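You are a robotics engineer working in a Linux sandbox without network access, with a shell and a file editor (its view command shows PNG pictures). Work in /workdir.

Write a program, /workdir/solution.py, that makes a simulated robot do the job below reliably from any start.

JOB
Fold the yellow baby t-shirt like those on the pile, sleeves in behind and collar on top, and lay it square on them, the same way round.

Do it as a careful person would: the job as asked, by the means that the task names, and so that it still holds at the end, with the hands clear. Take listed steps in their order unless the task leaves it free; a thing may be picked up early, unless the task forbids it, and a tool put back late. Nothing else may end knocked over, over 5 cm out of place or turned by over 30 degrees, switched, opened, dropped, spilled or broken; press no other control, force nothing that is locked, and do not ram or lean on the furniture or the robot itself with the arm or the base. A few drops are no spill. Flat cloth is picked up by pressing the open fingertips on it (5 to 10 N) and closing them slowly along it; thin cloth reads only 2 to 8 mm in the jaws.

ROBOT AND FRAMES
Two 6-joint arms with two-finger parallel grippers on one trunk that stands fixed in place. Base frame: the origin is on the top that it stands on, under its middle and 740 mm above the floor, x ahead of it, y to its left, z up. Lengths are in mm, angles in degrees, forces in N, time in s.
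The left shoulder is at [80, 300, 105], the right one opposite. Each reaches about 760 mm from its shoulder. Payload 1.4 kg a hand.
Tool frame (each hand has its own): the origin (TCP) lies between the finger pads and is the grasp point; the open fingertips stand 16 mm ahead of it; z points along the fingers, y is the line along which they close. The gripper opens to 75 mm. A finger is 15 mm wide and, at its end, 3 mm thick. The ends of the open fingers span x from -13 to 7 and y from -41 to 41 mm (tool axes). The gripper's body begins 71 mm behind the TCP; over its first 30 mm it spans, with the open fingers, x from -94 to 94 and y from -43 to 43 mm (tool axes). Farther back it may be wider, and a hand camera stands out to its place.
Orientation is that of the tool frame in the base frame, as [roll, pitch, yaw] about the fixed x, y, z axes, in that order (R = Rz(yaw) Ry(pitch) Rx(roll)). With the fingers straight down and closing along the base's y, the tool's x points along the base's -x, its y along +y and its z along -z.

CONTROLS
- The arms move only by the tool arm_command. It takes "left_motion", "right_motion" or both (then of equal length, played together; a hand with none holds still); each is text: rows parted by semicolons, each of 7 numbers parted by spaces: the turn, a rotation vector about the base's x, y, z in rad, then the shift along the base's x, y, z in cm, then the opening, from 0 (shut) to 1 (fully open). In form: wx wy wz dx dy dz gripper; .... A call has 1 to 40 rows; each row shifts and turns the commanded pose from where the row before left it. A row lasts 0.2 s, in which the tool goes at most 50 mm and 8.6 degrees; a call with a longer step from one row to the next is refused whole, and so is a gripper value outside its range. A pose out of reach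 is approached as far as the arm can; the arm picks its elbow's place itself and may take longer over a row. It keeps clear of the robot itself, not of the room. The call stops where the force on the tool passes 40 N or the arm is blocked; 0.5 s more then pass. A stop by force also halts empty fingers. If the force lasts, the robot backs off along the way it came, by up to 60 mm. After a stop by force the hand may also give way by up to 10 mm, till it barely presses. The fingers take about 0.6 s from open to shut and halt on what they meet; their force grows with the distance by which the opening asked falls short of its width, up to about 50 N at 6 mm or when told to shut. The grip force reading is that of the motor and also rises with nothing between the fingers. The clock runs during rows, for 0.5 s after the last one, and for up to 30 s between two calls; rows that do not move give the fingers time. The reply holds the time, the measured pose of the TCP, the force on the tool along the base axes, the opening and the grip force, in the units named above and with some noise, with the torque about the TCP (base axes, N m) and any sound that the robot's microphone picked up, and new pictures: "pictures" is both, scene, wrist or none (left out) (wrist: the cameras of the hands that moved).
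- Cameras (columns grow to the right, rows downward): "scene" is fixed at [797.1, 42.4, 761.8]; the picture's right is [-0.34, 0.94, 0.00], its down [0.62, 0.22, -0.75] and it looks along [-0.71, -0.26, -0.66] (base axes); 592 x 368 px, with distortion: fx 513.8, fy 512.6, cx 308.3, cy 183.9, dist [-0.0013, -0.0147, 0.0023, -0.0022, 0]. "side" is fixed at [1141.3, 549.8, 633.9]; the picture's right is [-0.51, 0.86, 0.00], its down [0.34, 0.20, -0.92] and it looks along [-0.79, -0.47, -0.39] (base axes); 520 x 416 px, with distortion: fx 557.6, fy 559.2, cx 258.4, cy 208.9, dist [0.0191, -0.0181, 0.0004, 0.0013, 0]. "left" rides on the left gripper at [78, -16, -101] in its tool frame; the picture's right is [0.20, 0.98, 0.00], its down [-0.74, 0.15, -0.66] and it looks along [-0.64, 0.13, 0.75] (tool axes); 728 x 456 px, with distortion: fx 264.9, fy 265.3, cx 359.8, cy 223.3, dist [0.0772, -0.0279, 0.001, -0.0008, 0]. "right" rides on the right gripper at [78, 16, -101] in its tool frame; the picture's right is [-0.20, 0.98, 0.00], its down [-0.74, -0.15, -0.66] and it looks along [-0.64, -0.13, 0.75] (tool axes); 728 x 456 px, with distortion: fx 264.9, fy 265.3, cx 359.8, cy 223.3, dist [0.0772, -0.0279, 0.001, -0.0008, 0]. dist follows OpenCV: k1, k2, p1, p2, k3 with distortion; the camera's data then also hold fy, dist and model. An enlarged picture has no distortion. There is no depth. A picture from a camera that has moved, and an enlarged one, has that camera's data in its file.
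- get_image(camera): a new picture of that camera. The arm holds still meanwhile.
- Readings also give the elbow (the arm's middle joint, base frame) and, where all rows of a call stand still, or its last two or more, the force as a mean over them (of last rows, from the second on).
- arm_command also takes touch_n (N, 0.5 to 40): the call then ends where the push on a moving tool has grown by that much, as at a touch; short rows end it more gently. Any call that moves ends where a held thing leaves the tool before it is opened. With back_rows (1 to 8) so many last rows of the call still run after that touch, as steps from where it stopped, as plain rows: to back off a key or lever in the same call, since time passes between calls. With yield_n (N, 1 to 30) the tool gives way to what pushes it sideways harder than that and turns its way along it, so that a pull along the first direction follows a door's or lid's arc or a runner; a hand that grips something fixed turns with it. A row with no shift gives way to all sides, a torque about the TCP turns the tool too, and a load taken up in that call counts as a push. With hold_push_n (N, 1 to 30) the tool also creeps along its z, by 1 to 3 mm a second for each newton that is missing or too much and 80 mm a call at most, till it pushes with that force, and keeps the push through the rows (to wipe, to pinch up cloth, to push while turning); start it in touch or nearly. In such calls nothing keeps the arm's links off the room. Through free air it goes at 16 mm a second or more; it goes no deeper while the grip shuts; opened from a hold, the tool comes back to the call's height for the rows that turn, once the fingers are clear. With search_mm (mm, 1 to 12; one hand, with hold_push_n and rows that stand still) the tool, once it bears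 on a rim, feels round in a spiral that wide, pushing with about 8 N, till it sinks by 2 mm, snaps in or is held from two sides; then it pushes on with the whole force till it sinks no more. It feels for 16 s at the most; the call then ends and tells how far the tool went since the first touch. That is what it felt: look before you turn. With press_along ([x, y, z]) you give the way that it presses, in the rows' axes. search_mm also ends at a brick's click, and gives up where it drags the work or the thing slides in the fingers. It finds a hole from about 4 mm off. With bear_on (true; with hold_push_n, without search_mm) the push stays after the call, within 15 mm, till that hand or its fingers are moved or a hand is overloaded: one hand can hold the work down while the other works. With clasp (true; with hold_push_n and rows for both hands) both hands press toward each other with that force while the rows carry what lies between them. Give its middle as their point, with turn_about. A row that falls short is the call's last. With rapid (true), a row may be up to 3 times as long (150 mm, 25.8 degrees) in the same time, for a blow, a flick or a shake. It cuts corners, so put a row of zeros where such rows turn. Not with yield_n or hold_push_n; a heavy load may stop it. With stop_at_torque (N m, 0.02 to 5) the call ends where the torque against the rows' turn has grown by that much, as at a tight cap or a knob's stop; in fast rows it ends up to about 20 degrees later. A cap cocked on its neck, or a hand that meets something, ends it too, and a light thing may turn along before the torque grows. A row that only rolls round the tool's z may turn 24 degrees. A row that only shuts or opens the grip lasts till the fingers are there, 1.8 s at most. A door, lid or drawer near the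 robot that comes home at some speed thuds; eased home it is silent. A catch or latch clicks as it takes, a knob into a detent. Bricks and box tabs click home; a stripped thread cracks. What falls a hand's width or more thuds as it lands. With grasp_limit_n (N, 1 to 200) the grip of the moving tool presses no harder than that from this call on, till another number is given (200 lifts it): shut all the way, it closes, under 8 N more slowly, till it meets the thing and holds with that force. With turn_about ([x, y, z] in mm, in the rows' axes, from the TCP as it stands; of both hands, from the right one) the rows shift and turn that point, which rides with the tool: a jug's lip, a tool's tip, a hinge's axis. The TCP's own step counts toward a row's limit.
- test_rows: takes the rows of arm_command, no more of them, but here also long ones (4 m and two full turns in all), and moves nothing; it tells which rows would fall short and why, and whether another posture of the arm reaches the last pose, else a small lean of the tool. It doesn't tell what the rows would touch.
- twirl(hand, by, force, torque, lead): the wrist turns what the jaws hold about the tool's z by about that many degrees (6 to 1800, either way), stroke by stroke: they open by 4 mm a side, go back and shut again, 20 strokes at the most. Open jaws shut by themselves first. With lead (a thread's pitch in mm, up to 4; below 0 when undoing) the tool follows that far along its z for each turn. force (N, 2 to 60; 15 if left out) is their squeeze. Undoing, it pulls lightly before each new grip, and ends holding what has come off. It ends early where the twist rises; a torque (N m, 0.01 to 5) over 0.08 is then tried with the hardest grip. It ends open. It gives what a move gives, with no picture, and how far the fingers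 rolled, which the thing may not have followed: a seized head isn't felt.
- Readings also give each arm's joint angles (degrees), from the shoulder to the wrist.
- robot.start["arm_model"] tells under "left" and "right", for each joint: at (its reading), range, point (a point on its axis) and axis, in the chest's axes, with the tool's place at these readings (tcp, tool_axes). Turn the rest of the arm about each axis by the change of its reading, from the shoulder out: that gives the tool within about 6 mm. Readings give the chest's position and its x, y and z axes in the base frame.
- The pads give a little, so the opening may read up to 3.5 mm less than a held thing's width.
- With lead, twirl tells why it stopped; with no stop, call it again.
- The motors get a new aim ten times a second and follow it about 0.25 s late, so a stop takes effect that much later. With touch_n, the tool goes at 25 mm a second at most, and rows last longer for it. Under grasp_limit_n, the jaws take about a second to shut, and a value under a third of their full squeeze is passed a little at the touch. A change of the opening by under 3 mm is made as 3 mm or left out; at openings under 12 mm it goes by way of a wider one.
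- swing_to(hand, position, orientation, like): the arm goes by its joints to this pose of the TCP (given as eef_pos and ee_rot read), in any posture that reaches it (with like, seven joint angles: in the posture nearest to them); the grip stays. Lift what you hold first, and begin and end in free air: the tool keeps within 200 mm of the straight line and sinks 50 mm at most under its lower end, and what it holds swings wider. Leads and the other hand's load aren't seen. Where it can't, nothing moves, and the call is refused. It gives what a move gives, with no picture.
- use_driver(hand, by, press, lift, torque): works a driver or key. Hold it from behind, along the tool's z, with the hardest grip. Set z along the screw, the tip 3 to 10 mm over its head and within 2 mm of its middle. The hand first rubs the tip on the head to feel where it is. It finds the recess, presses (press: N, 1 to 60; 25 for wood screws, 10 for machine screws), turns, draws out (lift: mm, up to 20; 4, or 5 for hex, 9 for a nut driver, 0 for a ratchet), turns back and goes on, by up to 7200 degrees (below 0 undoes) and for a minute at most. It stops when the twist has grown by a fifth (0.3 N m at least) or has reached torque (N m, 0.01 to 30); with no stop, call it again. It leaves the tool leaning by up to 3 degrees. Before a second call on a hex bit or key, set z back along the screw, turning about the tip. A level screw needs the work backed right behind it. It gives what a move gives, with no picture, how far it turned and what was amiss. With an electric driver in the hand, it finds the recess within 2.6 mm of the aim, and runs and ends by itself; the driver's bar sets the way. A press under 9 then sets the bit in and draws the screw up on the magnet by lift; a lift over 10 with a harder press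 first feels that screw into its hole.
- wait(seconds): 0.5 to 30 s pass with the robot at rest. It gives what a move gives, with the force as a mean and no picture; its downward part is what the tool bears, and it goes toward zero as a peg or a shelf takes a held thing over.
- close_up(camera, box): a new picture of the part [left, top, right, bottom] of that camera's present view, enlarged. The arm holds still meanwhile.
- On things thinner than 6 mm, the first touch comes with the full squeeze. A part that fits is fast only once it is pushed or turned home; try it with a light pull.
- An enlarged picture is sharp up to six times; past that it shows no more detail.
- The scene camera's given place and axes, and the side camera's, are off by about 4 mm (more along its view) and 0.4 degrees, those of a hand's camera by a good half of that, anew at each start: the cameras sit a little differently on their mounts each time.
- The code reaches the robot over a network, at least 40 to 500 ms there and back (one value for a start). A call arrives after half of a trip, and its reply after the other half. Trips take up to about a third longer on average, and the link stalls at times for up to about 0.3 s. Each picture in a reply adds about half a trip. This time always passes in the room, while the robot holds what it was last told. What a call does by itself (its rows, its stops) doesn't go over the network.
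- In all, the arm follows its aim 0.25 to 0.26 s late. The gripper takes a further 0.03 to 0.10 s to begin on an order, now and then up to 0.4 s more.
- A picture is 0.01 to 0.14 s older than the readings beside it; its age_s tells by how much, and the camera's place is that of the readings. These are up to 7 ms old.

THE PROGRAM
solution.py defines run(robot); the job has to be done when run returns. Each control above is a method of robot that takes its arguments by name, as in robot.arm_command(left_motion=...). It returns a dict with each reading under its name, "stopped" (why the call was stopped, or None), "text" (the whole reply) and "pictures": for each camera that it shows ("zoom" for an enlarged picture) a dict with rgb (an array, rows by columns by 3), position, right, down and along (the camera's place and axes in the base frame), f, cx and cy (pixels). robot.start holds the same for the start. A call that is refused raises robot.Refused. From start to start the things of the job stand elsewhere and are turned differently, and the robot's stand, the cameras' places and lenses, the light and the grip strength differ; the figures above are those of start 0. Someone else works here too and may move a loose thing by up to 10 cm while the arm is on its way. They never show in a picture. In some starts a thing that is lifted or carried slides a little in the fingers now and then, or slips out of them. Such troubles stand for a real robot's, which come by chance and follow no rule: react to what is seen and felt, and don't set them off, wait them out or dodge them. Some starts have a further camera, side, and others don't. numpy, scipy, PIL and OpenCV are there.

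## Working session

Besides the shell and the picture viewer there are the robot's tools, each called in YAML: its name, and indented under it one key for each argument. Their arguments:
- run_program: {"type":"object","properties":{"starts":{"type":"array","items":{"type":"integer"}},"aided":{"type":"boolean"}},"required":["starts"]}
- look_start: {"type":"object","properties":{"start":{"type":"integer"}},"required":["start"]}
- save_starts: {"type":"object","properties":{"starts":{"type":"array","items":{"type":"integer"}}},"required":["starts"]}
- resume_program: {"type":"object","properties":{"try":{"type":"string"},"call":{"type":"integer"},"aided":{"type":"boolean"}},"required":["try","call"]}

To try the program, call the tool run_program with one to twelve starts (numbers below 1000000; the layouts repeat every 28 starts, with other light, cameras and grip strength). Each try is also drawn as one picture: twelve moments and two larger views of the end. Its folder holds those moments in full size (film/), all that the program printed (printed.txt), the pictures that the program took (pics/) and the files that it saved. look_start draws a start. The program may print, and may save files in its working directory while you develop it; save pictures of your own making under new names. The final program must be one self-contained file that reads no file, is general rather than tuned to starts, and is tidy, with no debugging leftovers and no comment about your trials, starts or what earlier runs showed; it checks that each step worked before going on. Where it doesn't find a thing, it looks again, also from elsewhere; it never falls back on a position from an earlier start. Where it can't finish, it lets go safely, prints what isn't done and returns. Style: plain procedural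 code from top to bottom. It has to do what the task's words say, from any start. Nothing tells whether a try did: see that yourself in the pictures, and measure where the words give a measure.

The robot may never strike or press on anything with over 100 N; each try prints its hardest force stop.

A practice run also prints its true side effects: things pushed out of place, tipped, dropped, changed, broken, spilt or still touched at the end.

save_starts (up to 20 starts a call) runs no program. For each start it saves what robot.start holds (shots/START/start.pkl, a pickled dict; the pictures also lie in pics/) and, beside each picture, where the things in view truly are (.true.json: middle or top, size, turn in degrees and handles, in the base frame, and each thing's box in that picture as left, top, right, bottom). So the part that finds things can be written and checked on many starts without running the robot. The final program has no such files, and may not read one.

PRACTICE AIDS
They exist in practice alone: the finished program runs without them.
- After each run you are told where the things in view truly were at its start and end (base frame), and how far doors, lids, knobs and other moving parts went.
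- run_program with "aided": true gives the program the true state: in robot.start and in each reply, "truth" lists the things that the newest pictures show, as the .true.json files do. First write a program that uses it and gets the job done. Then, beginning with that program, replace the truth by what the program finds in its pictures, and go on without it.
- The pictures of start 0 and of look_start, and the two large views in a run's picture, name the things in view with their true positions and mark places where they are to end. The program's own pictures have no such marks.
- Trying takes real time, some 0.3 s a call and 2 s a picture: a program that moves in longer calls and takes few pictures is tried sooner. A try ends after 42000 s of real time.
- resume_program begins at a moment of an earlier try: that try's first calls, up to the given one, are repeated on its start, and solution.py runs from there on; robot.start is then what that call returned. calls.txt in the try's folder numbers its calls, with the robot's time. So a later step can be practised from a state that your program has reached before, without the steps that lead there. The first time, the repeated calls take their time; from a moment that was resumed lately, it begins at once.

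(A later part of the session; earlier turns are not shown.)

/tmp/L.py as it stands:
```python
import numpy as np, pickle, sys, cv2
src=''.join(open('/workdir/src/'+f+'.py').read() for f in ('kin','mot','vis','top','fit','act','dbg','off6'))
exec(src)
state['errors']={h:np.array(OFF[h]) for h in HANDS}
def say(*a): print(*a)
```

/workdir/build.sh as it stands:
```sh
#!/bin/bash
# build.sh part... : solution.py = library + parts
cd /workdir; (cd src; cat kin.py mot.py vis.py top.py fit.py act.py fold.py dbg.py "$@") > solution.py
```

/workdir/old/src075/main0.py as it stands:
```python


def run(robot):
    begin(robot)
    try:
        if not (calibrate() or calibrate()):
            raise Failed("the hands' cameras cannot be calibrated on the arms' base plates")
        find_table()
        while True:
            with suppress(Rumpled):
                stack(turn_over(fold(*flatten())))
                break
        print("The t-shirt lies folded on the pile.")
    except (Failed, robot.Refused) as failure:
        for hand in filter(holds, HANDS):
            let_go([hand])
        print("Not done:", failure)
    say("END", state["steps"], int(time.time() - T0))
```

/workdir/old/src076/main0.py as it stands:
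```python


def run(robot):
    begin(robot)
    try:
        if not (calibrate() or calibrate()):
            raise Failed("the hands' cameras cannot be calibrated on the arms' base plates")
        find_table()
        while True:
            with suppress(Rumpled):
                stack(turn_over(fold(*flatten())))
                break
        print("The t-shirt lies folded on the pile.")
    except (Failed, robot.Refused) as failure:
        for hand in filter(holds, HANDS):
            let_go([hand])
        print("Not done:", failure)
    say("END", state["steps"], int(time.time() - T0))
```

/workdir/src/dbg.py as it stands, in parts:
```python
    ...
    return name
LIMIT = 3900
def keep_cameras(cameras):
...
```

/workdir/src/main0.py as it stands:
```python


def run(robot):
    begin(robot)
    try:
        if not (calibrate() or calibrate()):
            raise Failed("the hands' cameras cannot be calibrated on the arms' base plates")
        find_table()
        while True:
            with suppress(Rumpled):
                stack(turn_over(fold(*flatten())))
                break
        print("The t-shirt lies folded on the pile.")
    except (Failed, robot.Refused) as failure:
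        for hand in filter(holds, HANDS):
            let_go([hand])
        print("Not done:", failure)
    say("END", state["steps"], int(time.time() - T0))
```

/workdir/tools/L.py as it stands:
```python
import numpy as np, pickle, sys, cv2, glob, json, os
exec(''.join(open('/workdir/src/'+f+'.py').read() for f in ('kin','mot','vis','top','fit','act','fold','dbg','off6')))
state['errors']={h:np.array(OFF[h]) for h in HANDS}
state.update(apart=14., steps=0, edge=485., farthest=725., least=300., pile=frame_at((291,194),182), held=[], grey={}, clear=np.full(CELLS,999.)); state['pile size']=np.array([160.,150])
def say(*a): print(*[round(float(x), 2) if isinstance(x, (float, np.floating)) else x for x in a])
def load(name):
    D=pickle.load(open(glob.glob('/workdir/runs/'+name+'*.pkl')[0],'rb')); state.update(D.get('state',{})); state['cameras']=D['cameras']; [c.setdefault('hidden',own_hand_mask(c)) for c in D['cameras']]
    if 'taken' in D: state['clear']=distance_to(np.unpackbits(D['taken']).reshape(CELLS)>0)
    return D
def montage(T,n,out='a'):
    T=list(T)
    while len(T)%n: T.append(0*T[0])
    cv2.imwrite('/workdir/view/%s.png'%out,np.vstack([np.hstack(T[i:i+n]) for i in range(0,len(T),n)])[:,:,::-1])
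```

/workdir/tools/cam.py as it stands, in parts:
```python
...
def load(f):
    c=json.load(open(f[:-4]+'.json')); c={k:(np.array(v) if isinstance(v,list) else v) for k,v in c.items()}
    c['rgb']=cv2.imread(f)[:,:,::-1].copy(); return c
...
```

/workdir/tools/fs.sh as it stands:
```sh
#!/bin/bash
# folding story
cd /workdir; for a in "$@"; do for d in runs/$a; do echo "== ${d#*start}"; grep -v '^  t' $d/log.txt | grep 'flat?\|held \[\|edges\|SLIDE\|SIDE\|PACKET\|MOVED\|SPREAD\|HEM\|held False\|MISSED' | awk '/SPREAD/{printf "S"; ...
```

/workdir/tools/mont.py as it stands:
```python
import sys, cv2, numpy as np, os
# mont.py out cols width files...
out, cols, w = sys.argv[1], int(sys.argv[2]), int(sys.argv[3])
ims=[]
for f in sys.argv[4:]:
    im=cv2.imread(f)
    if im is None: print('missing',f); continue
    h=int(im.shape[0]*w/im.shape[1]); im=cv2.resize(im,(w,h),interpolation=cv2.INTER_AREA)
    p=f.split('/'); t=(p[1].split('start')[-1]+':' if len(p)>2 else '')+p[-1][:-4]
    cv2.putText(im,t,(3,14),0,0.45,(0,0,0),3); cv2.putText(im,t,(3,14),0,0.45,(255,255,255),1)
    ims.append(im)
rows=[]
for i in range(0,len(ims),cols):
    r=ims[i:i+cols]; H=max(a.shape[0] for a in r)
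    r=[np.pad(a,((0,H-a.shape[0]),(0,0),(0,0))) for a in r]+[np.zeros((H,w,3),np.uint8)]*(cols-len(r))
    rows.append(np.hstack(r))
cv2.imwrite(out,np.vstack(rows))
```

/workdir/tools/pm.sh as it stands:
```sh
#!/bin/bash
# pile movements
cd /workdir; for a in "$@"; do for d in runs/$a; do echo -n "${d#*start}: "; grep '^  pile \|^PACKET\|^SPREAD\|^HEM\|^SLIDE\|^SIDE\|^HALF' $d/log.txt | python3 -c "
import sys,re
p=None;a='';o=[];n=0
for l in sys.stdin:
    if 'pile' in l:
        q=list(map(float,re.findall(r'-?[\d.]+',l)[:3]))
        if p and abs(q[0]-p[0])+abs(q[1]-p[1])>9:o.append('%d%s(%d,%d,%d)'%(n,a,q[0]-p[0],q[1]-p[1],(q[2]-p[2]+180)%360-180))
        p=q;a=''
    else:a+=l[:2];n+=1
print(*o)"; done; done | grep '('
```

```bash
cd /workdir; tools/pm.sh '07[0126]*'; for s in 242 243 244 247 248 250; do echo $s; grep '^KEPT' runs/076_start$s/log.txt | sed 's/ t .*{/ {/' | tail -n +9 | tr '\n' ' ' | sed 's/KEPT top//g'; echo; done
```

```text
149: 24PA(-8,13,-8)
150: 13PA(-13,-4,6)
152: 2SP(3,17,-10) 11PA(-17,-15,17) 12PA(-32,-1,-11) 17SP(3,7,1)
157: 4SP(7,6,-4) 12PA(-27,-8,7) 13PA(-31,-2,-3)
160: 11PA(6,4,0)
166: 11PA(5,7,-4)
175: 13PAPASP(-24,1,-4)
203: 12PA(-28,1,9)
208: 12PA(-21,12,-7)
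210: 12PA(-28,-14,1) 15PASPSP(34,16,0)
215: 11PA(-29,29,-1) 13PASP(29,-33,-6)
219: 12PA(-19,-7,0)
231: 14PA(-28,36,2) 16PASP(19,-38,-8)
242: 13PAPA(-15,6,-4)
243: 10PA(-19,12,-4) 12PASP(22,-12,-3)
244: 12PA(-16,17,-15) 14PASP(-1,-12,4)
247: 14PA(-13,1,6) 16PASP(15,-1,-12)
250: 16PA(-19,-1,5) 17PA(-12,-4,4) 19PASP(-6,-4,1)
242
09_fold {1: [275, 144, 87], 0: [278, 141, 85]} 10_turn_over {1: [275, 144, 87], 0: [278, 141, 85]} 11_stack {1: [275, 144, 87], 0: [278, 141, 85]} 13_end {1: [276, 144, 87], 0: [278, 141, 85]} 14_stack {1: [276, 144, 87], 0: [278, 141, 85]} 15_end {1: [276, 144, 87], 0: [278, 141, 85]} 16_stack {1: [276, 144, 87], 0: [278, 141, 85]} 18_end {1: [255, 149, 82], 0: [266, 145, 82]} 19_spread {1: [255, 149, 82], 0: [266, 145, 82]} 20_spread {1: [255, 149, 82], 0: [266, 145, 82]} 21_flatten {1: [255, 149, 82], 0: [266, 145, 82]} 22_spread {1: [255, 149, 82], 0: [266, 145, 82]} 23_spread {1: [255, 149, 82], 0: [266, 145, 82]} 
243
09_turn_over {1: [139, -537, -86], 0: [135, -535, -88]} 10_stack {1: [139, -537, -86], 0: [135, -535, -88]} 12_end {1: [141, -538, -93], 0: [133, -536, -89]} 13_spread {1: [141, -538, -93], 0: [133, -536, -89]} 14_spread {1: [141, -538, -93], 0: [133, -536, -89]} 15_spread {1: [141, -538, -93], 0: [133, -536, -89]} 16_spread {1: [141, -538, -93], 0: [133, -536, -89]} 17_spread {1: [141, -538, -93], 0: [133, -536, -89]} 18_spread {1: [141, -538, -93], 0: [133, -536, -89]} 19_spread {1: [141, -538, -93], 0: [133, -536, -89]} 
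244
09_fold {1: [302, 163, 85], 0: [305, 160, 83]} 10_turn_over {1: [302, 163, 85], 0: [305, 160, 83]} 11_stack {1: [302, 163, 85], 0: [305, 160, 83]} 13_end {1: [302, 163, 85], 0: [305, 160, 83]} 14_stack {1: [302, 163, 85], 0: [305, 160, 83]} 16_end {1: [286, 173, 77], 0: [293, 170, 77]} 17_spread {1: [286, 173, 77], 0: [293, 170, 77]} 18_spread {1: [286, 173, 77], 0: [293, 170, 77]} 19_spread {1: [286, 173, 77], 0: [293, 170, 77]} 20_flatten {1: [286, 173, 77], 0: [293, 170, 77]} 
247
09_fold_side {1: [100, -519, -91], 0: [96, -516, -93]} 10_slide {1: [100, -519, -91], 0: [96, -516, -93]} 11_fold_side {1: [100, -519, -91], 0: [96, -516, -93]} 12_fold {1: [100, -519, -91], 0: [96, -516, -93]} 13_turn_over {1: [100, -519, -91], 0: [96, -516, -93]} 14_stack {1: [100, -519, -91], 0: [96, -516, -93]} 16_end {1: [102, -519, -96], 0: [95, -517, -93]} 17_spread {1: [102, -519, -96], 0: [95, -517, -93]} 18_spread {1: [103, -519, -96], 0: [95, -517, -93]} 19_spread {1: [103, -519, -96], 0: [95, -517, -93]} 20_spread {1: [103, -519, -96], 0: [95, -517, -93]} 
248
09_stack {1: [276, 258, 96], 0: [280, 256, 93]} 11_end {1: [276, 258, 96], 0: [280, 256, 93]} 12_stack {1: [276, 258, 96], 0: [280, 256, 93]} 14_end {1: [276, 258, 96], 0: [280, 256, 93]} 
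250
09_slide {1: [328, 161, 92], 0: [331, 159, 89]} 10_fold_side {1: [328, 161, 92], 0: [331, 159, 89]} 11_slide {1: [328, 161, 92], 0: [331, 159, 89]} 12_fold_side {1: [328, 161, 92], 0: [331, 159, 89]} 13_fold {1: [328, 161, 92], 0: [331, 159, 89]} 14_turn_over {1: [328, 161, 92], 0: [331, 159, 89]} 15_stack {1: [328, 161, 92], 0: [331, 159, 89]} 17_end {1: [328, 161, 92], 0: [331, 159, 89]} 18_stack {1: [328, 161, 92], 0: [331, 159, 89]} 20_end {1: [305, 155, 98], 0: [317, 153, 93]} 21_stack {1: [305, 155, 98], 0: [317, 153, 93]} 23_end {1: [294, 151, 103], 0: [311, 149, 96]} 24_spread {1: [294, 151, 103], 0: [311, 149, 96]} 
```

```bash
cd /workdir; sed -i 's/^LIMIT = 3900/LIMIT = 6600/' src/dbg.py; ./build.sh main0.py; python3 -c "import solution"; df -h . | tail -1
```

```text
/dev/vda        252G   25G   57G  30% /
```

run_program:
  starts: [251,252,253,254,255,256,257,258,259,260,261,262]
  aided: true

```text
start 251: the program ran to its end; ended at 366 s after 126 calls; force stops 0; side effects: none; picture: runs/077_start251/film.png
truly, at the start (base frame, mm): baby t-shirt middle [275.0, -105.0, 28.0], its own corners (two of the hem, then the upper outer ends) [[306.0, -98.0, 1.0], [288.0, -63.0, 1.0], [214.0, -99.0, 1.0], [368.0, -67.0, 24.0]], the middle of its top edge [304.0, -181.0, 8.0], 25% lying open; folded baby t-shirt middle [252.0, 256.0, 30.0], turned 95.0 degrees; folded baby t-shirt middle [256.0, 254.0, 10.0], turned 93.0 degrees
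truly, at the end (base frame, mm): baby t-shirt middle [257.0, 264.0, 53.0], its own corners (two of the hem, then the upper outer ends) [[205.0, 219.0, 48.0], [193.0, 316.0, 44.0], [209.0, 224.0, 57.0], [234.0, 231.0, 48.0]], the middle of its top edge [156.0, 271.0, 34.0], 31% lying open
The t-shirt lies folded on the pile.

start 252: the program ran to its end; ended at 352 s after 121 calls; force stops 0; side effects: none; picture: runs/077_start252/film.png
truly, at the start (base frame, mm): baby t-shirt middle [244.0, -260.0, 28.0], its own corners (two of the hem, then the upper outer ends) [[265.0, -237.0, 1.0], [231.0, -218.0, 1.0], [189.0, -289.0, 1.0], [299.0, -176.0, 24.0]], the middle of its top edge [310.0, -307.0, 8.0], 25% lying open; folded baby t-shirt middle [265.0, 149.0, 30.0], turned 90.0 degrees; folded baby t-shirt middle [269.0, 146.0, 10.0], turned 87.0 degrees
truly, at the end (base frame, mm): baby t-shirt middle [277.0, 144.0, 54.0], its own corners (two of the hem, then the upper outer ends) [[215.0, 125.0, 62.0], [205.0, 166.0, 48.0], [243.0, 178.0, 59.0], [258.0, 97.0, 49.0]], the middle of its top edge [184.0, 133.0, 42.0], 26% lying open; folded baby t-shirt middle [265.0, 149.0, 30.0], turned 90.0 degrees
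The t-shirt lies folded on the pile.

start 253: the program ran to its end; ended at 1026 s after 344 calls; force stops 0; side effects: none; picture: runs/077_start253/film.png
truly, at the start (base frame, mm): baby t-shirt middle [275.0, -188.0, 28.0], its own corners (two of the hem, then the upper outer ends) [[289.0, -161.0, 1.0], [252.0, -150.0, 1.0], [228.0, -229.0, 1.0], [308.0, -94.0, 24.0]], the middle of its top edge [350.0, -219.0, 8.0], 25% lying open; folded baby t-shirt middle [275.0, 183.0, 30.0], turned 97.0 degrees; folded baby t-shirt middle [278.0, 181.0, 10.0], turned 94.0 degrees
truly, at the end (base frame, mm): baby t-shirt middle [278.0, 183.0, 53.0], its own corners (two of the hem, then the upper outer ends) [[209.0, 114.0, 47.0], [221.0, 244.0, 50.0], [212.0, 188.0, 56.0], [237.0, 180.0, 45.0]], the middle of its top edge [181.0, 164.0, 38.0], 31% lying open
The t-shirt lies folded on the pile.

start 254: the program ran to its end; ended at 379 s after 135 calls; force stops 0; side effects: none; picture: runs/077_start254/film.png
truly, at the start (base frame, mm): baby t-shirt middle [227.0, -150.0, 28.0], its own corners (two of the hem, then the upper outer ends) [[257.0, -142.0, 1.0], [240.0, -108.0, 1.0], [166.0, -145.0, 1.0], [319.0, -110.0, 24.0]], the middle of its top edge [257.0, -226.0, 8.0], 25% lying open; folded baby t-shirt middle [259.0, 213.0, 30.0], turned 91.0 degrees; folded baby t-shirt middle [262.0, 211.0, 10.0], turned 88.0 degrees
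truly, at the end (base frame, mm): baby t-shirt middle [262.0, 225.0, 54.0], its own corners (two of the hem, then the upper outer ends) [[212.0, 156.0, 47.0], [194.0, 260.0, 47.0], [243.0, 273.0, 57.0], [256.0, 178.0, 61.0]], the middle of its top edge [165.0, 230.0, 33.0], 30% lying open
The t-shirt lies folded on the pile.

start 255: the program ran to its end; ended at 315 s after 113 calls; force stops 0; side effects: none; picture: runs/077_start255/film.png
truly, at the start (base frame, mm): baby t-shirt middle [311.0, -202.0, 28.0], its own corners (two of the hem, then the upper outer ends) [[334.0, -182.0, 1.0], [304.0, -158.0, 1.0], [252.0, -223.0, 1.0], [377.0, -127.0, 24.0]], the middle of its top edge [369.0, -258.0, 8.0], 25% lying open; folded baby t-shirt middle [320.0, 184.0, 30.0], turned 92.0 degrees; folded baby t-shirt middle [323.0, 181.0, 10.0], turned 89.0 degrees
truly, at the end (base frame, mm): baby t-shirt middle [326.0, 197.0, 52.0], its own corners (two of the hem, then the upper outer ends) [[270.0, 114.0, 49.0], [272.0, 254.0, 44.0], [267.0, 227.0, 44.0], [276.0, 176.0, 41.0]], the middle of its top edge [226.0, 210.0, 36.0], 33% lying open; folded baby t-shirt middle [320.0, 184.0, 30.0], turned 92.0 degrees
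The t-shirt lies folded on the pile.

start 256: the program ran to its end; ended at 324 s after 108 calls; force stops 0; side effects: none; picture: runs/077_start256/film.png
truly, at the start (base frame, mm): baby t-shirt middle [229.0, -179.0, 28.0], its own corners (two of the hem, then the upper outer ends) [[258.0, -170.0, 1.0], [240.0, -137.0, 1.0], [167.0, -174.0, 1.0], [320.0, -138.0, 24.0]], the middle of its top edge [259.0, -254.0, 8.0], 25% lying open; folded baby t-shirt middle [232.0, 225.0, 30.0], turned 95.0 degrees; folded baby t-shirt middle [236.0, 223.0, 10.0], turned 93.0 degrees
truly, at the end (base frame, mm): baby t-shirt middle [243.0, 229.0, 53.0], its own corners (two of the hem, then the upper outer ends) [[173.0, 197.0, 44.0], [191.0, 279.0, 48.0], [197.0, 194.0, 55.0], [222.0, 226.0, 45.0]], the middle of its top edge [144.0, 216.0, 41.0], 29% lying open
The t-shirt lies folded on the pile.

start 257: the program ran to its end; ended at 354 s after 120 calls; force stops 0; side effects: none; picture: runs/077_start257/film.png
truly, at the start (base frame, mm): baby t-shirt middle [190.0, -110.0, 28.0], its own corners (two of the hem, then the upper outer ends) [[212.0, -88.0, 1.0], [180.0, -67.0, 1.0], [134.0, -135.0, 1.0], [250.0, -30.0, 24.0]], the middle of its top edge [253.0, -161.0, 8.0], 25% lying open; folded baby t-shirt middle [239.0, 199.0, 30.0], turned 91.0 degrees; folded baby t-shirt middle [242.0, 196.0, 10.0], turned 89.0 degrees
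truly, at the end (base frame, mm): baby t-shirt middle [241.0, 200.0, 54.0], its own corners (two of the hem, then the upper outer ends) [[181.0, 154.0, 44.0], [180.0, 238.0, 49.0], [192.0, 222.0, 48.0], [228.0, 237.0, 53.0]], the middle of its top edge [141.0, 191.0, 27.0], 28% lying open
The t-shirt lies folded on the pile.

start 258: the program ran to its end; ended at 330 s after 129 calls; force stops 0; side effects: none; picture: runs/077_start258/film.png
truly, at the start (base frame, mm): baby t-shirt middle [324.0, -192.0, 28.0], its own corners (two of the hem, then the upper outer ends) [[347.0, -171.0, 1.0], [314.0, -150.0, 1.0], [268.0, -218.0, 1.0], [384.0, -113.0, 24.0]], the middle of its top edge [387.0, -243.0, 8.0], 25% lying open; folded baby t-shirt middle [275.0, 166.0, 30.0], turned 95.0 degrees; folded baby t-shirt middle [279.0, 164.0, 10.0], turned 92.0 degrees
truly, at the end (base frame, mm): baby t-shirt middle [284.0, 170.0, 55.0], its own corners (two of the hem, then the upper outer ends) [[232.0, 121.0, 46.0], [226.0, 204.0, 49.0], [273.0, 222.0, 50.0], [237.0, 163.0, 49.0]], the middle of its top edge [181.0, 163.0, 38.0], 31% lying open; folded baby t-shirt middle [275.0, 166.0, 30.0], turned 95.0 degrees
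The t-shirt lies folded on the pile.

start 259: the program ran to its end; ended at 354 s after 126 calls; force stops 0; side effects: none; picture: runs/077_start259/film.png
truly, at the start (base frame, mm): baby t-shirt middle [222.0, -182.0, 28.0], its own corners (two of the hem, then the upper outer ends) [[193.0, -193.0, 1.0], [214.0, -225.0, 1.0], [284.0, -182.0, 1.0], [135.0, -231.0, 24.0]], the middle of its top edge [185.0, -110.0, 8.0], 25% lying open; shallow wash basket middle [421.0, 227.0, 28.0], turned -82.0 degrees; folded baby t-shirt middle [125.0, -557.0, 30.0], turned -89.0 degrees; folded baby t-shirt middle [121.0, -555.0, 10.0], turned -91.0 degrees
truly, at the end (base frame, mm): baby t-shirt middle [117.0, -563.0, 55.0], its own corners (two of the hem, then the upper outer ends) [[201.0, -508.0, 45.0], [183.0, -621.0, 49.0], [136.0, -620.0, 52.0], [143.0, -581.0, 53.0]], the middle of its top edge [210.0, -559.0, 42.0], 28% lying open
The t-shirt lies folded on the pile.

start 260: the program ran to its end; ended at 751 s after 258 calls; force stops 0; side effects: none; picture: runs/077_start260/film.png
truly, at the start (base frame, mm): baby t-shirt middle [229.0, -202.0, 28.0], its own corners (two of the hem, then the upper outer ends) [[256.0, -187.0, 1.0], [230.0, -158.0, 1.0], [168.0, -213.0, 1.0], [307.0, -140.0, 24.0]], the middle of its top edge [277.0, -267.0, 8.0], 25% lying open; folded baby t-shirt middle [270.0, 173.0, 30.0], turned 87.0 degrees; folded baby t-shirt middle [273.0, 170.0, 10.0], turned 85.0 degrees
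truly, at the end (base frame, mm): baby t-shirt middle [283.0, 169.0, 53.0], its own corners (two of the hem, then the upper outer ends) [[214.0, 113.0, 45.0], [219.0, 201.0, 43.0], [274.0, 226.0, 52.0], [216.0, 132.0, 45.0]], the middle of its top edge [186.0, 177.0, 42.0], 29% lying open
The t-shirt lies folded on the pile.

start 261: the program ran to its end; ended at 950 s after 285 calls; force stops 0; side effects: none; picture: runs/077_start261/film.png
truly, at the start (base frame, mm): baby t-shirt middle [275.0, -191.0, 28.0], its own corners (two of the hem, then the upper outer ends) [[300.0, -172.0, 1.0], [271.0, -147.0, 1.0], [216.0, -209.0, 1.0], [345.0, -119.0, 24.0]], the middle of its top edge [332.0, -249.0, 8.0], 25% lying open; folded baby t-shirt middle [288.0, 192.0, 30.0], turned 90.0 degrees; folded baby t-shirt middle [292.0, 189.0, 10.0], turned 87.0 degrees
truly, at the end (base frame, mm): baby t-shirt middle [293.0, 193.0, 53.0], its own corners (two of the hem, then the upper outer ends) [[225.0, 123.0, 48.0], [241.0, 243.0, 57.0], [233.0, 193.0, 46.0], [248.0, 209.0, 47.0]], the middle of its top edge [198.0, 189.0, 42.0], 32% lying open; folded baby t-shirt middle [288.0, 192.0, 30.0], turned 90.0 degrees
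The t-shirt lies folded on the pile.

start 262: the program ran to its end; ended at 469 s after 157 calls; force stops 0; side effects: none; picture: runs/077_start262/film.png
truly, at the start (base frame, mm): baby t-shirt middle [198.0, -125.0, 28.0], its own corners (two of the hem, then the upper outer ends) [[227.0, -113.0, 1.0], [205.0, -81.0, 1.0], [137.0, -127.0, 1.0], [284.0, -73.0, 24.0]], the middle of its top edge [238.0, -196.0, 8.0], 25% lying open; folded baby t-shirt middle [223.0, 217.0, 30.0], turned 90.0 degrees; folded baby t-shirt middle [226.0, 215.0, 10.0], turned 88.0 degrees
truly, at the end (base frame, mm): baby t-shirt middle [227.0, 223.0, 54.0], its own corners (two of the hem, then the upper outer ends) [[169.0, 169.0, 46.0], [184.0, 275.0, 55.0], [194.0, 273.0, 52.0], [152.0, 187.0, 41.0]], the middle of its top edge [129.0, 239.0, 34.0], 30% lying open
The t-shirt lies folded on the pile.
```

```bash
cd /workdir; cp -r src old/src077; grep -h '^END' runs/077*/log.txt | tr '\n' ' '; python3 tools/ac.py '077*'; tools/pm.sh '077*'; tools/fs.sh '077_start253' '077_start26[012]'
```

```text
END 12 2421 END 12 2257 END 36 6151 END 13 2496 END 11 2118 END 10 2262 END 12 2380 END 12 2396 END 12 2440 END 27 4937 END 28 5595 END 15 3225 14
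251: 11PA(3,9,-5)
252: 4HE(-6,6,0) 5SL(5,-6,0) 7SL(5,-5,-1)
257: 11PA(7,9,0)
258: 11PA(-7,3,-1)
259: 11PA(-25,3,7)
262: 14PA(-11,-1,5)
== 253
SSSSUSSU sl [153 169]; e[163 -99] 0.5 neck;SLIDE; e[167 -67] -7.3 [124 127 132 138 177 143 111] [121 119 115 110 100 155 121] 7.82;LEFT; h[63 68 8 -0]; e[163 -66] -7.1 [64 66 67 67 67 68 69] [122 120 115 109 101 164 130] 2.45;SLIDE; e[178 -30] 0.0 [63 66 70 73 73 75 73] [122 120 115 110 147 180 132] 5.31;RIGHT; h[75 75 72 63]; e[173 -41] 0.9 [63 67 70 72 73 76 75] [71 70 73 75 74 72 69] 1.84;PACKET [332 -43] 3.25 [168 151] 0.93;PACKET [399 -70] 168.36 [187 154] 0.93;PACKET [359 191] -175.52 [179 180] 0.89;SSUSSSUU sl [164 156]; e[303 22] -88.9 neck;HSSU sl [157 184]; e[164 -94] 4.0 neck;H sl [158 169]; e[175 -93] 2.5 neck;LEFT; h[64 64 64 64]; e[170 -94] 3.4 [69 72 73 73 73 72 72] [125 126 125 124 157 164 136] 0.69;SLIDE; e[174 -20] -4.3 [73 76 77 77 77 77 77] [125 125 125 124 170 197 154] 5.84;RIGHT; h[58 56 54 54]; e[167 -32] -2.1 [74 76 77 77 76 74 73] [64 64 65 65 64 62 58] 1.89;PACKET [331 -33] -0.24 [166 141] 0.96;PACKET [390 -67] 172.34 [181 160] 0.87;PACKET [355 188] -175.07 [175 173] 0.88;
== 260
SSSSSU sl [151 156]; e[137 -119] -3.6 neck;LEFT; h[57 73 81 80]; e[136 -120] -3.5 [71 70 70 69 67 75 79] [121 115 124 125 132 150 158] 1.63;SLIDE; e[144 -32] 1.3 [72 71 72 72 71 81 81] [121 115 124 126 132 151 157] 2.44;RIGHT; h[73 73 73 72]; e[144 -36] 1.6 [72 72 72 72 70 80 81] [73 73 72 74 77 79 79] 0.91;PACKET [308 -34] 2.37 [156 158] 0.95;PACKET [375 -76] 166.96 [177 176] 0.86;PACKET [365 172] -179.86 [178 189] 0.87;SSSSSHH sl [172 173]; e[149 -125] 4.6 neck;LEFT; h[58 58 58 16]; e[146 -127] 5.0 [68 67 69 69 68 65 65] [122 123 122 121 121 146 167] 1.86;SLIDE; e[142 -25] -3.8 [70 72 73 72 71 72 72] [122 123 122 121 121 149 164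] 5.67;RIGHT; h[57 57 58 58]; e[137 -40] -0.4 [72 72 72 73 70 68 68] [59 58 62 59 60 61 63] 1.29;PACKET [297 -40] 0.87 [166 129] 0.96;PACKET [390 -63] 172.95 [179 149] 0.89;PACKET [363 165] 177.37 [179 154] 0.93;
== 261
SMright;SMright;SSUHHSSHHHSSSSSSU sl [150 206]; e[161 -98] -0.8 neck;H sl [200 190]; e[173 -99] 0.1 neck;SLIDE; e[164 -139] 5.3 [126 126 125 125 167 197 160] [125 127 126 127 180 179 149] 3.21;LEFT; h[56 62 68 75]; e[160 -139] 6.1 [70 68 66 65 63 59 57] [124 126 126 127 179 184 153] 1.81;SLIDE; e[168 -24] -3.9 [75 73 71 69 67 66 72] [123 126 127 127 175 203 164] 5.62;RIGHT; h[65 63 64 62]; e[162 -34] -1.8 [74 72 71 69 67 63 63] [61 56 62 68 71 73 74] 1.27;PACKET [320 -43] -1.14 [168 144] 0.95;PACKET [391 -68] 171.14 [171 161] 0.9;PACKET [370 196] -177.28 [175 177] 0.92;
== 262
SSMright;SSSUHH sl [174 176]; e[130 -45] 4.7 neck;LEFT; h[54 54 57 9]; e[124 -49] 6.0 [67 62 62 62 60 57 58] [128 126 124 123 138 173 180] 2.87;SLIDE; e[126 -31] 1.6 [70 65 65 63 61 59 60] [127 126 125 123 135 169 174] 2.01;RIGHT; h[63 63 65 66]; e[121 -49] 6.0 [68 65 65 63 61 55 53] [60 59 57 61 65 71 78] 2.99;PACKET [267 -39] 3.19 [163 131] 0.97;PACKET [360 -66] 173.95 [185 134] 0.94;PACKET [310 215] 177.55 [175 159] 0.92;
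```

View /workdir/view/a.png

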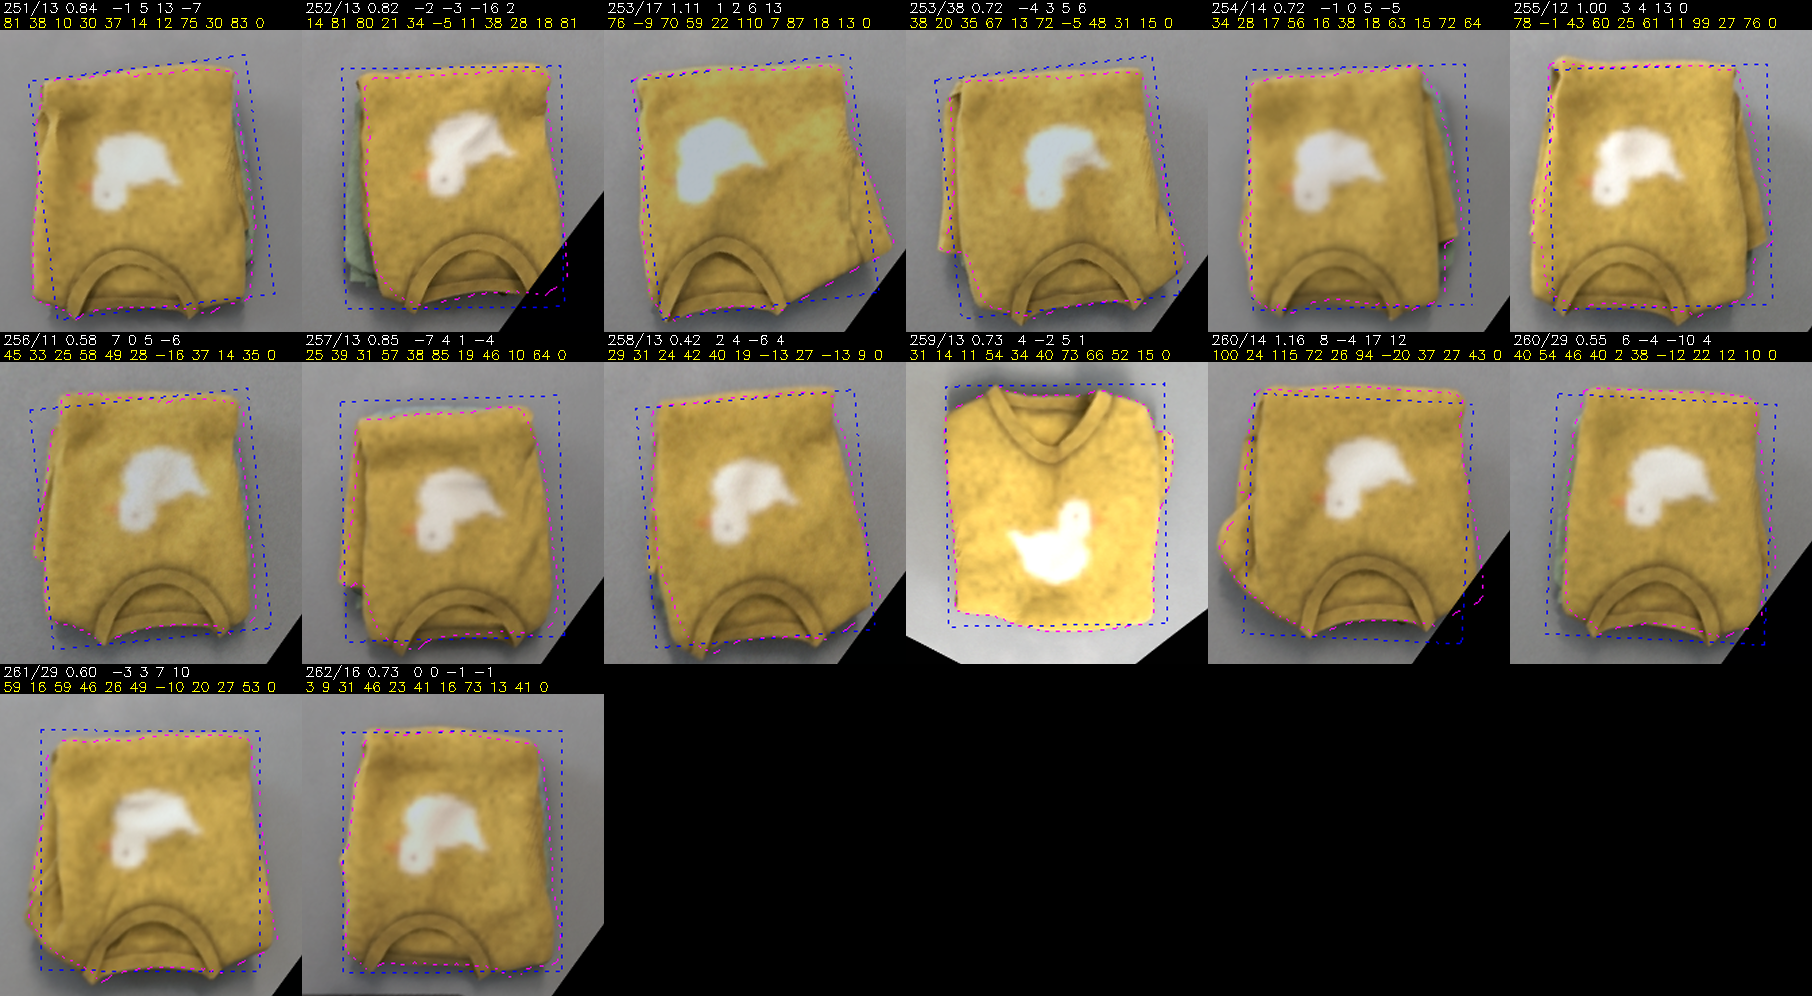

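```bash
cd /workdir; for d in runs/077*; do echo -n "${d#*start} "; grep '^KEPT.*_end' $d/log.txt | tail -1 | sed 's/.*None//'; done; F=""; for d in runs/077*; do F="$F $(ls $d/pics/*zoom*.png | tail -1)"; done; python3 tools/mont.py view/b.png 4 460 $F; python3 - <<'EOF'
import pickle,glob
D=pickle.load(open(sorted(glob.glob('/workdir/runs/077_start255/top*end.pkl'))[-1],'rb')); print(D['state']['truth'])
EOF
```

```text
251  [[[205, 219, 48], [193, 316, 44], [209, 224, 57], [234, 231, 48]], [156, 271, 34], 82] {1: [252, 256, 95], 0: [256, 254, 93]}
252  [[[215, 125, 62], [205, 166, 48], [243, 178, 59], [258, 97, 49]], [184, 133, 42], 75] {1: [265, 149, 90], 0: [269, 146, 87]}
253  [[[209, 114, 47], [221, 244, 50], [212, 188, 56], [237, 180, 45]], [181, 164, 38], 75] {1: [275, 183, 97], 0: [278, 181, 94]}
254  [[[212, 156, 47], [194, 260, 47], [243, 273, 57], [256, 178, 61]], [165, 230, 33], 75] {1: [259, 213, 91], 0: [262, 211, 88]}
255  [[[270, 114, 49], [272, 254, 44], [267, 227, 44], [276, 176, 41]], [226, 210, 36], 75] {1: [320, 184, 92], 0: [323, 181, 89]}
256  [[[173, 197, 44], [191, 279, 48], [197, 194, 55], [222, 226, 45]], [144, 216, 41], 77] {1: [233, 225, 95], 0: [236, 223, 93]}
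257  [[[181, 154, 44], [180, 238, 49], [192, 222, 48], [228, 237, 53]], [141, 191, 27], 81] {1: [239, 199, 91], 0: [242, 196, 89]}
258  [[[232, 121, 46], [226, 204, 49], [273, 222, 50], [237, 163, 49]], [181, 163, 38], 77] {1: [275, 166, 95], 0: [279, 164, 92]}
259  [[[201, -508, 45], [183, -621, 49], [136, -620, 52], [143, -581, 53]], [210, -559, 42], 81] {1: [102, -558, -95], 0: [118, -556, -92]}
260  [[[214, 113, 45], [219, 201, 43], [274, 226, 52], [216, 132, 45]], [186, 177, 42], 72] {1: [270, 173, 87], 0: [273, 170, 85]}
261  [[[225, 123, 48], [241, 243, 57], [233, 193, 46], [248, 209, 47]], [198, 189, 42], 77] {1: [288, 192, 90], 0: [292, 189, 87]}
262  [[[169, 169, 46], [184, 275, 55], [194, 273, 52], [152, 187, 41]], [129, 239, 34], 77] {1: [223, 217, 90], 0: [226, 215, 88]}
{'name': 'baby t-shirt', 'centre': [326.0, 197.0, 52.0], 'corners': [[407.0, 264.0, 63.0], [235.0, 279.0, 36.0], [237.0, 115.0, 47.0], [407.0, 128.0, 63.0]], 'top_z': 75.0, 'own_corners': [[270.0, 114.0, 49.0], [272.0, 254.0, 44.0], [267.0, 227.0, 44.0], [276.0, 176.0, 41.0]], 'lies_open': 0.33, 'neck': [226.0, 210.0, 36.0]}
```

View /workdir/view/b.png

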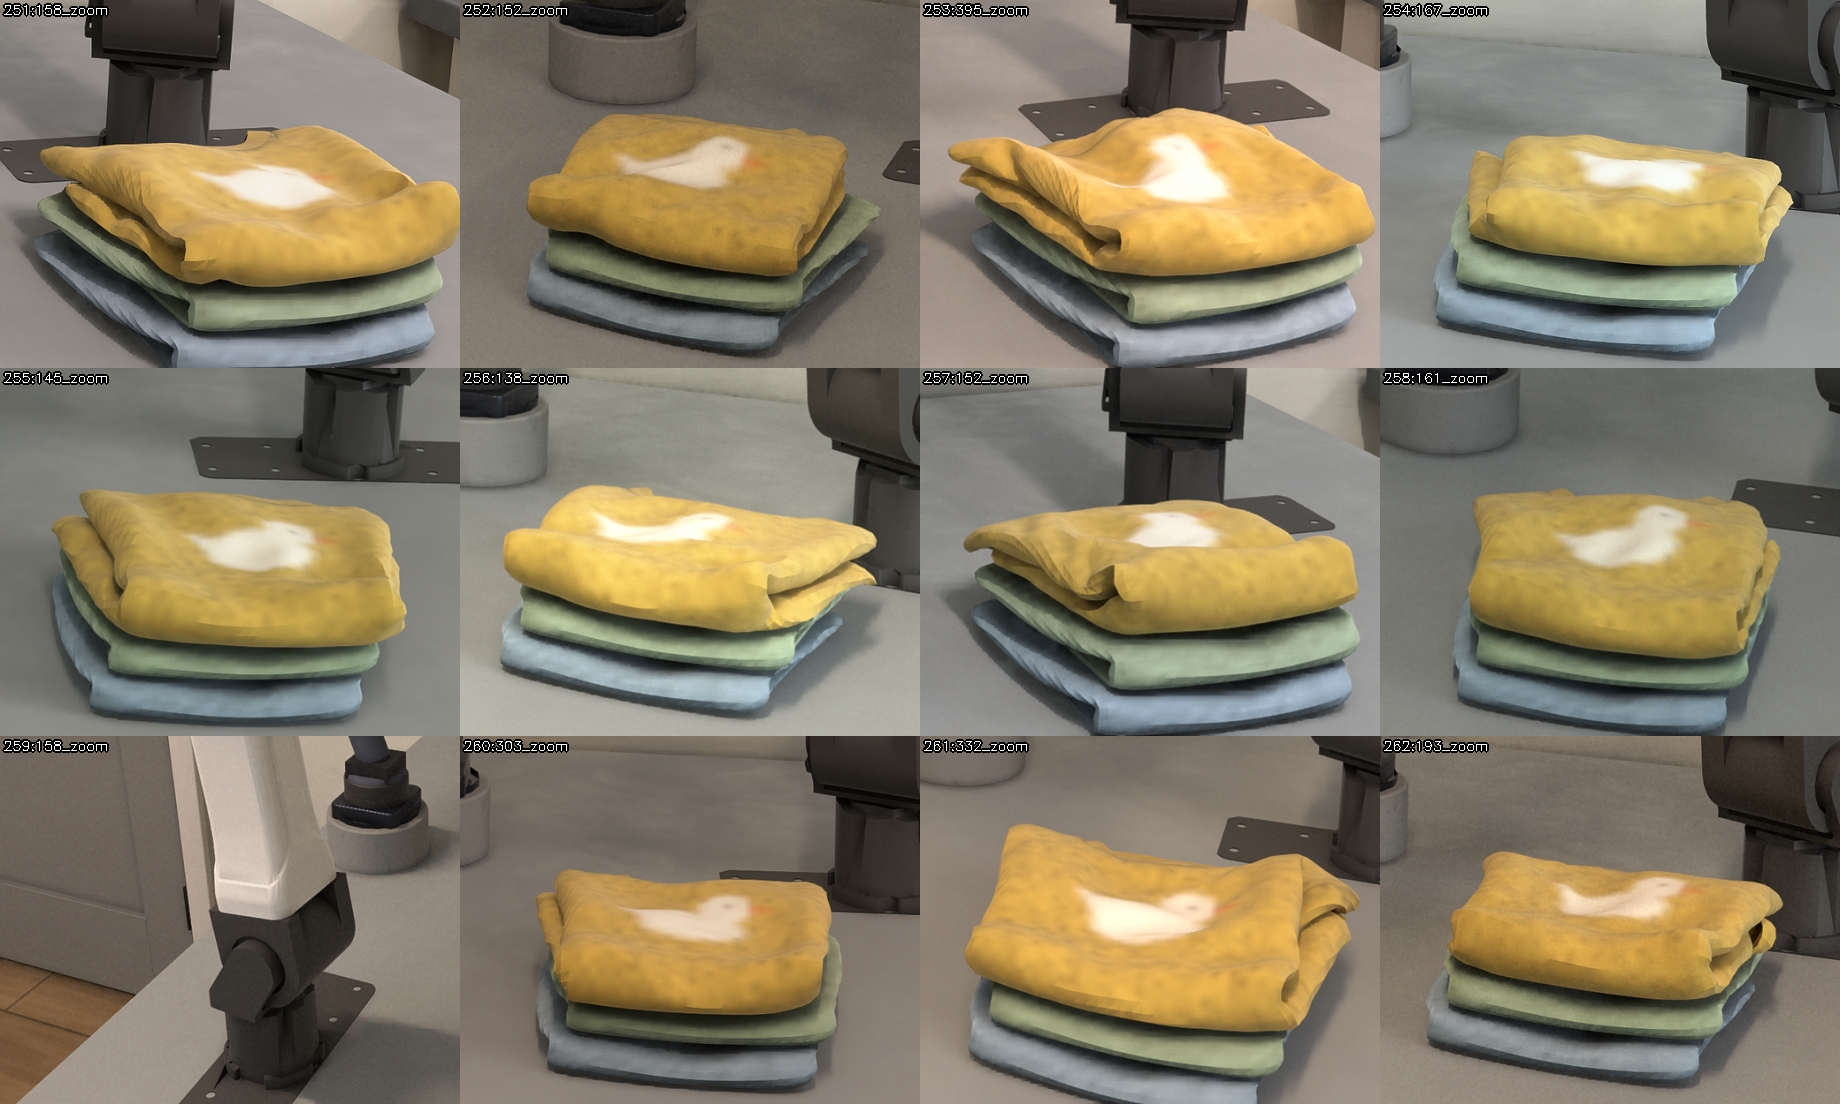

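```bash
cd /workdir; tail -32 runs/077_start259/log.txt | cut -c1-210; grep -h "SQUARE" runs/07[3-7]*/log.txt
```

```text
  t299.4 real1994 n5 r [ 349 -111   22] lag[-6 -2  8] F[-2  1  0] w6.6/22 | l [370  -5  28] lag[-5  0  1] F[-4  1 -1] w6.6/16  
  t301.1 real2024 n5 r [ 378 -120   85] lag[-2 -1  7] F[ 1  0 -2] w35.9/0 | l [403 -11  82] lag[-4 -1  6] F[ 1  0 -2] w35.5/0  
  held True
  t305.4 real2036 n18 l [302 304 371] lag[-4  1  0] F[ 0 -1  1] w0.0/41 | r [ 207 -561  327] lag[-1 -4  6] F[ 1 -1  2] w0.0/41  
  t310.0 real2042 n17 l [343  21 429] lag[ 2 -4  5] F[-2  1 -4] w0.0/41 | r [ 361 -161  387] lag[-1  5  3] F[-1  1 -2] w0.0/41  
  pile [ 121. -559.] 0.79 [163. 152.]
PACKET [387. -69.] 169.9 [170. 159.] 0.91
KEPT top11_stack t 310.0 area 24701 cost 3 [[[236, -82, 2], [268, 17, 9], [313, 3, 11], [291, -32, 12]], [223, -45, 2], 39] {1: [125, -557, -89], 0: [121, -555, -91]}
  t314.9 real2051 n15 l [317 394 278] lag[0 4 1] F[1 1 2] w56.6/0 | r [383 -66 103] lag[ 0 -1 -4] F[0 1 1] w55.8/0  
  gone [3 0] 108 108
  t316.4 real2052 n2 r [376 -70  52] lag[ 7  3 -3] F[-1 -1  1] w55.8/0  
  t317.5 real2059 n2 r [384 -65   6] lag[ 4  0 -2] F[ 0 -1  2] w55.8/0  
  t320.2 real2113 n10 r [372 -63   1] lag[-7  1 -5] F[ 3 -1 10] w5.9/11 PUSH 
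  t328.5 real2277 n38 r [  73 -551   86] lag[ 2 -3 -2] F[ 2  3 -2] w3.5/53  
  pile now [  96. -556.] 8.17 {1: [102, -558, -95], 0: [116, -556, -93]}
  t331.1 real2335 n4 r [  52 -552   85] lag[ 2 -2 -1] F[ 1  3 -2] w3.5/53  
  t332.0 real2356 n1 r [  38 -551   70] lag[ 4 -3 -2] F[0 0 0] w3.5/53  
  t333.7 real2384 n5 r [   4 -559  133] lag[ 4  4 -1] F[2 2 0] w36.3/0  
  held True
SQUARE 20.93 4.47
  t336.7 real2390 n10 l [317 396 279] lag[1 2 1] F[ 0  0 -2] w0.0/37 | r [  -9 -558  129] lag[-3 -3 -2] F[-2 -3  2] w0.0/39  
  t338.4 real2392 n4 r [ -14 -558   29] lag[ 2 -3 -1] F[-1  0  2] w0.0/38  
  t340.1 real2404 n5 r [  30 -558   26] lag[ 4 -2  3] F[-3 -2  0] w0.0/38  
  t341.0 real2412 n1 r [   3 -564   27] lag[6 3 1] F[1 2 0] w0.0/38  
  t342.7 real2416 n5 r [   4 -562   97] lag[5 1 6] F[ 1 -2 -1] w0.0/38  
  held False
  t347.8 real2427 n22 l [301 307 373] lag[-3 -2 -2] F[ 1 -1 -1] w0.0/38 | r [ 206 -564  327] lag[ 0 -1  5] F[ 0  0 -2] w0.0/39  
  t352.2 real2435 n17 l [343  17 432] lag[1 0 3] F[-1  1 -3] w0.0/37 | r [ 357 -158  390] lag[3 1 0] F[-1  1 -3] w0.0/38  
PACKET [  33. -553.] -2.96 [176. 167.] 0.9
RESULT [ 5. -3.  5.  1.] faults [31. 15. 11. 55. 34. 40. 73. 67. 52. 16.  0.]
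KEPT top13_end t 352.2 area 26500 cost None [[[201, -508, 45], [183, -621, 49], [136, -620, 52], [143, -581, 53]], [210, -559, 42], 81] {1: [102, -558, -95], 0: [118, -556, -92]}
END 12 2440
SQUARE 14.75 4.14
SQUARE 9.12 5.4
SQUARE 20.93 4.47
```

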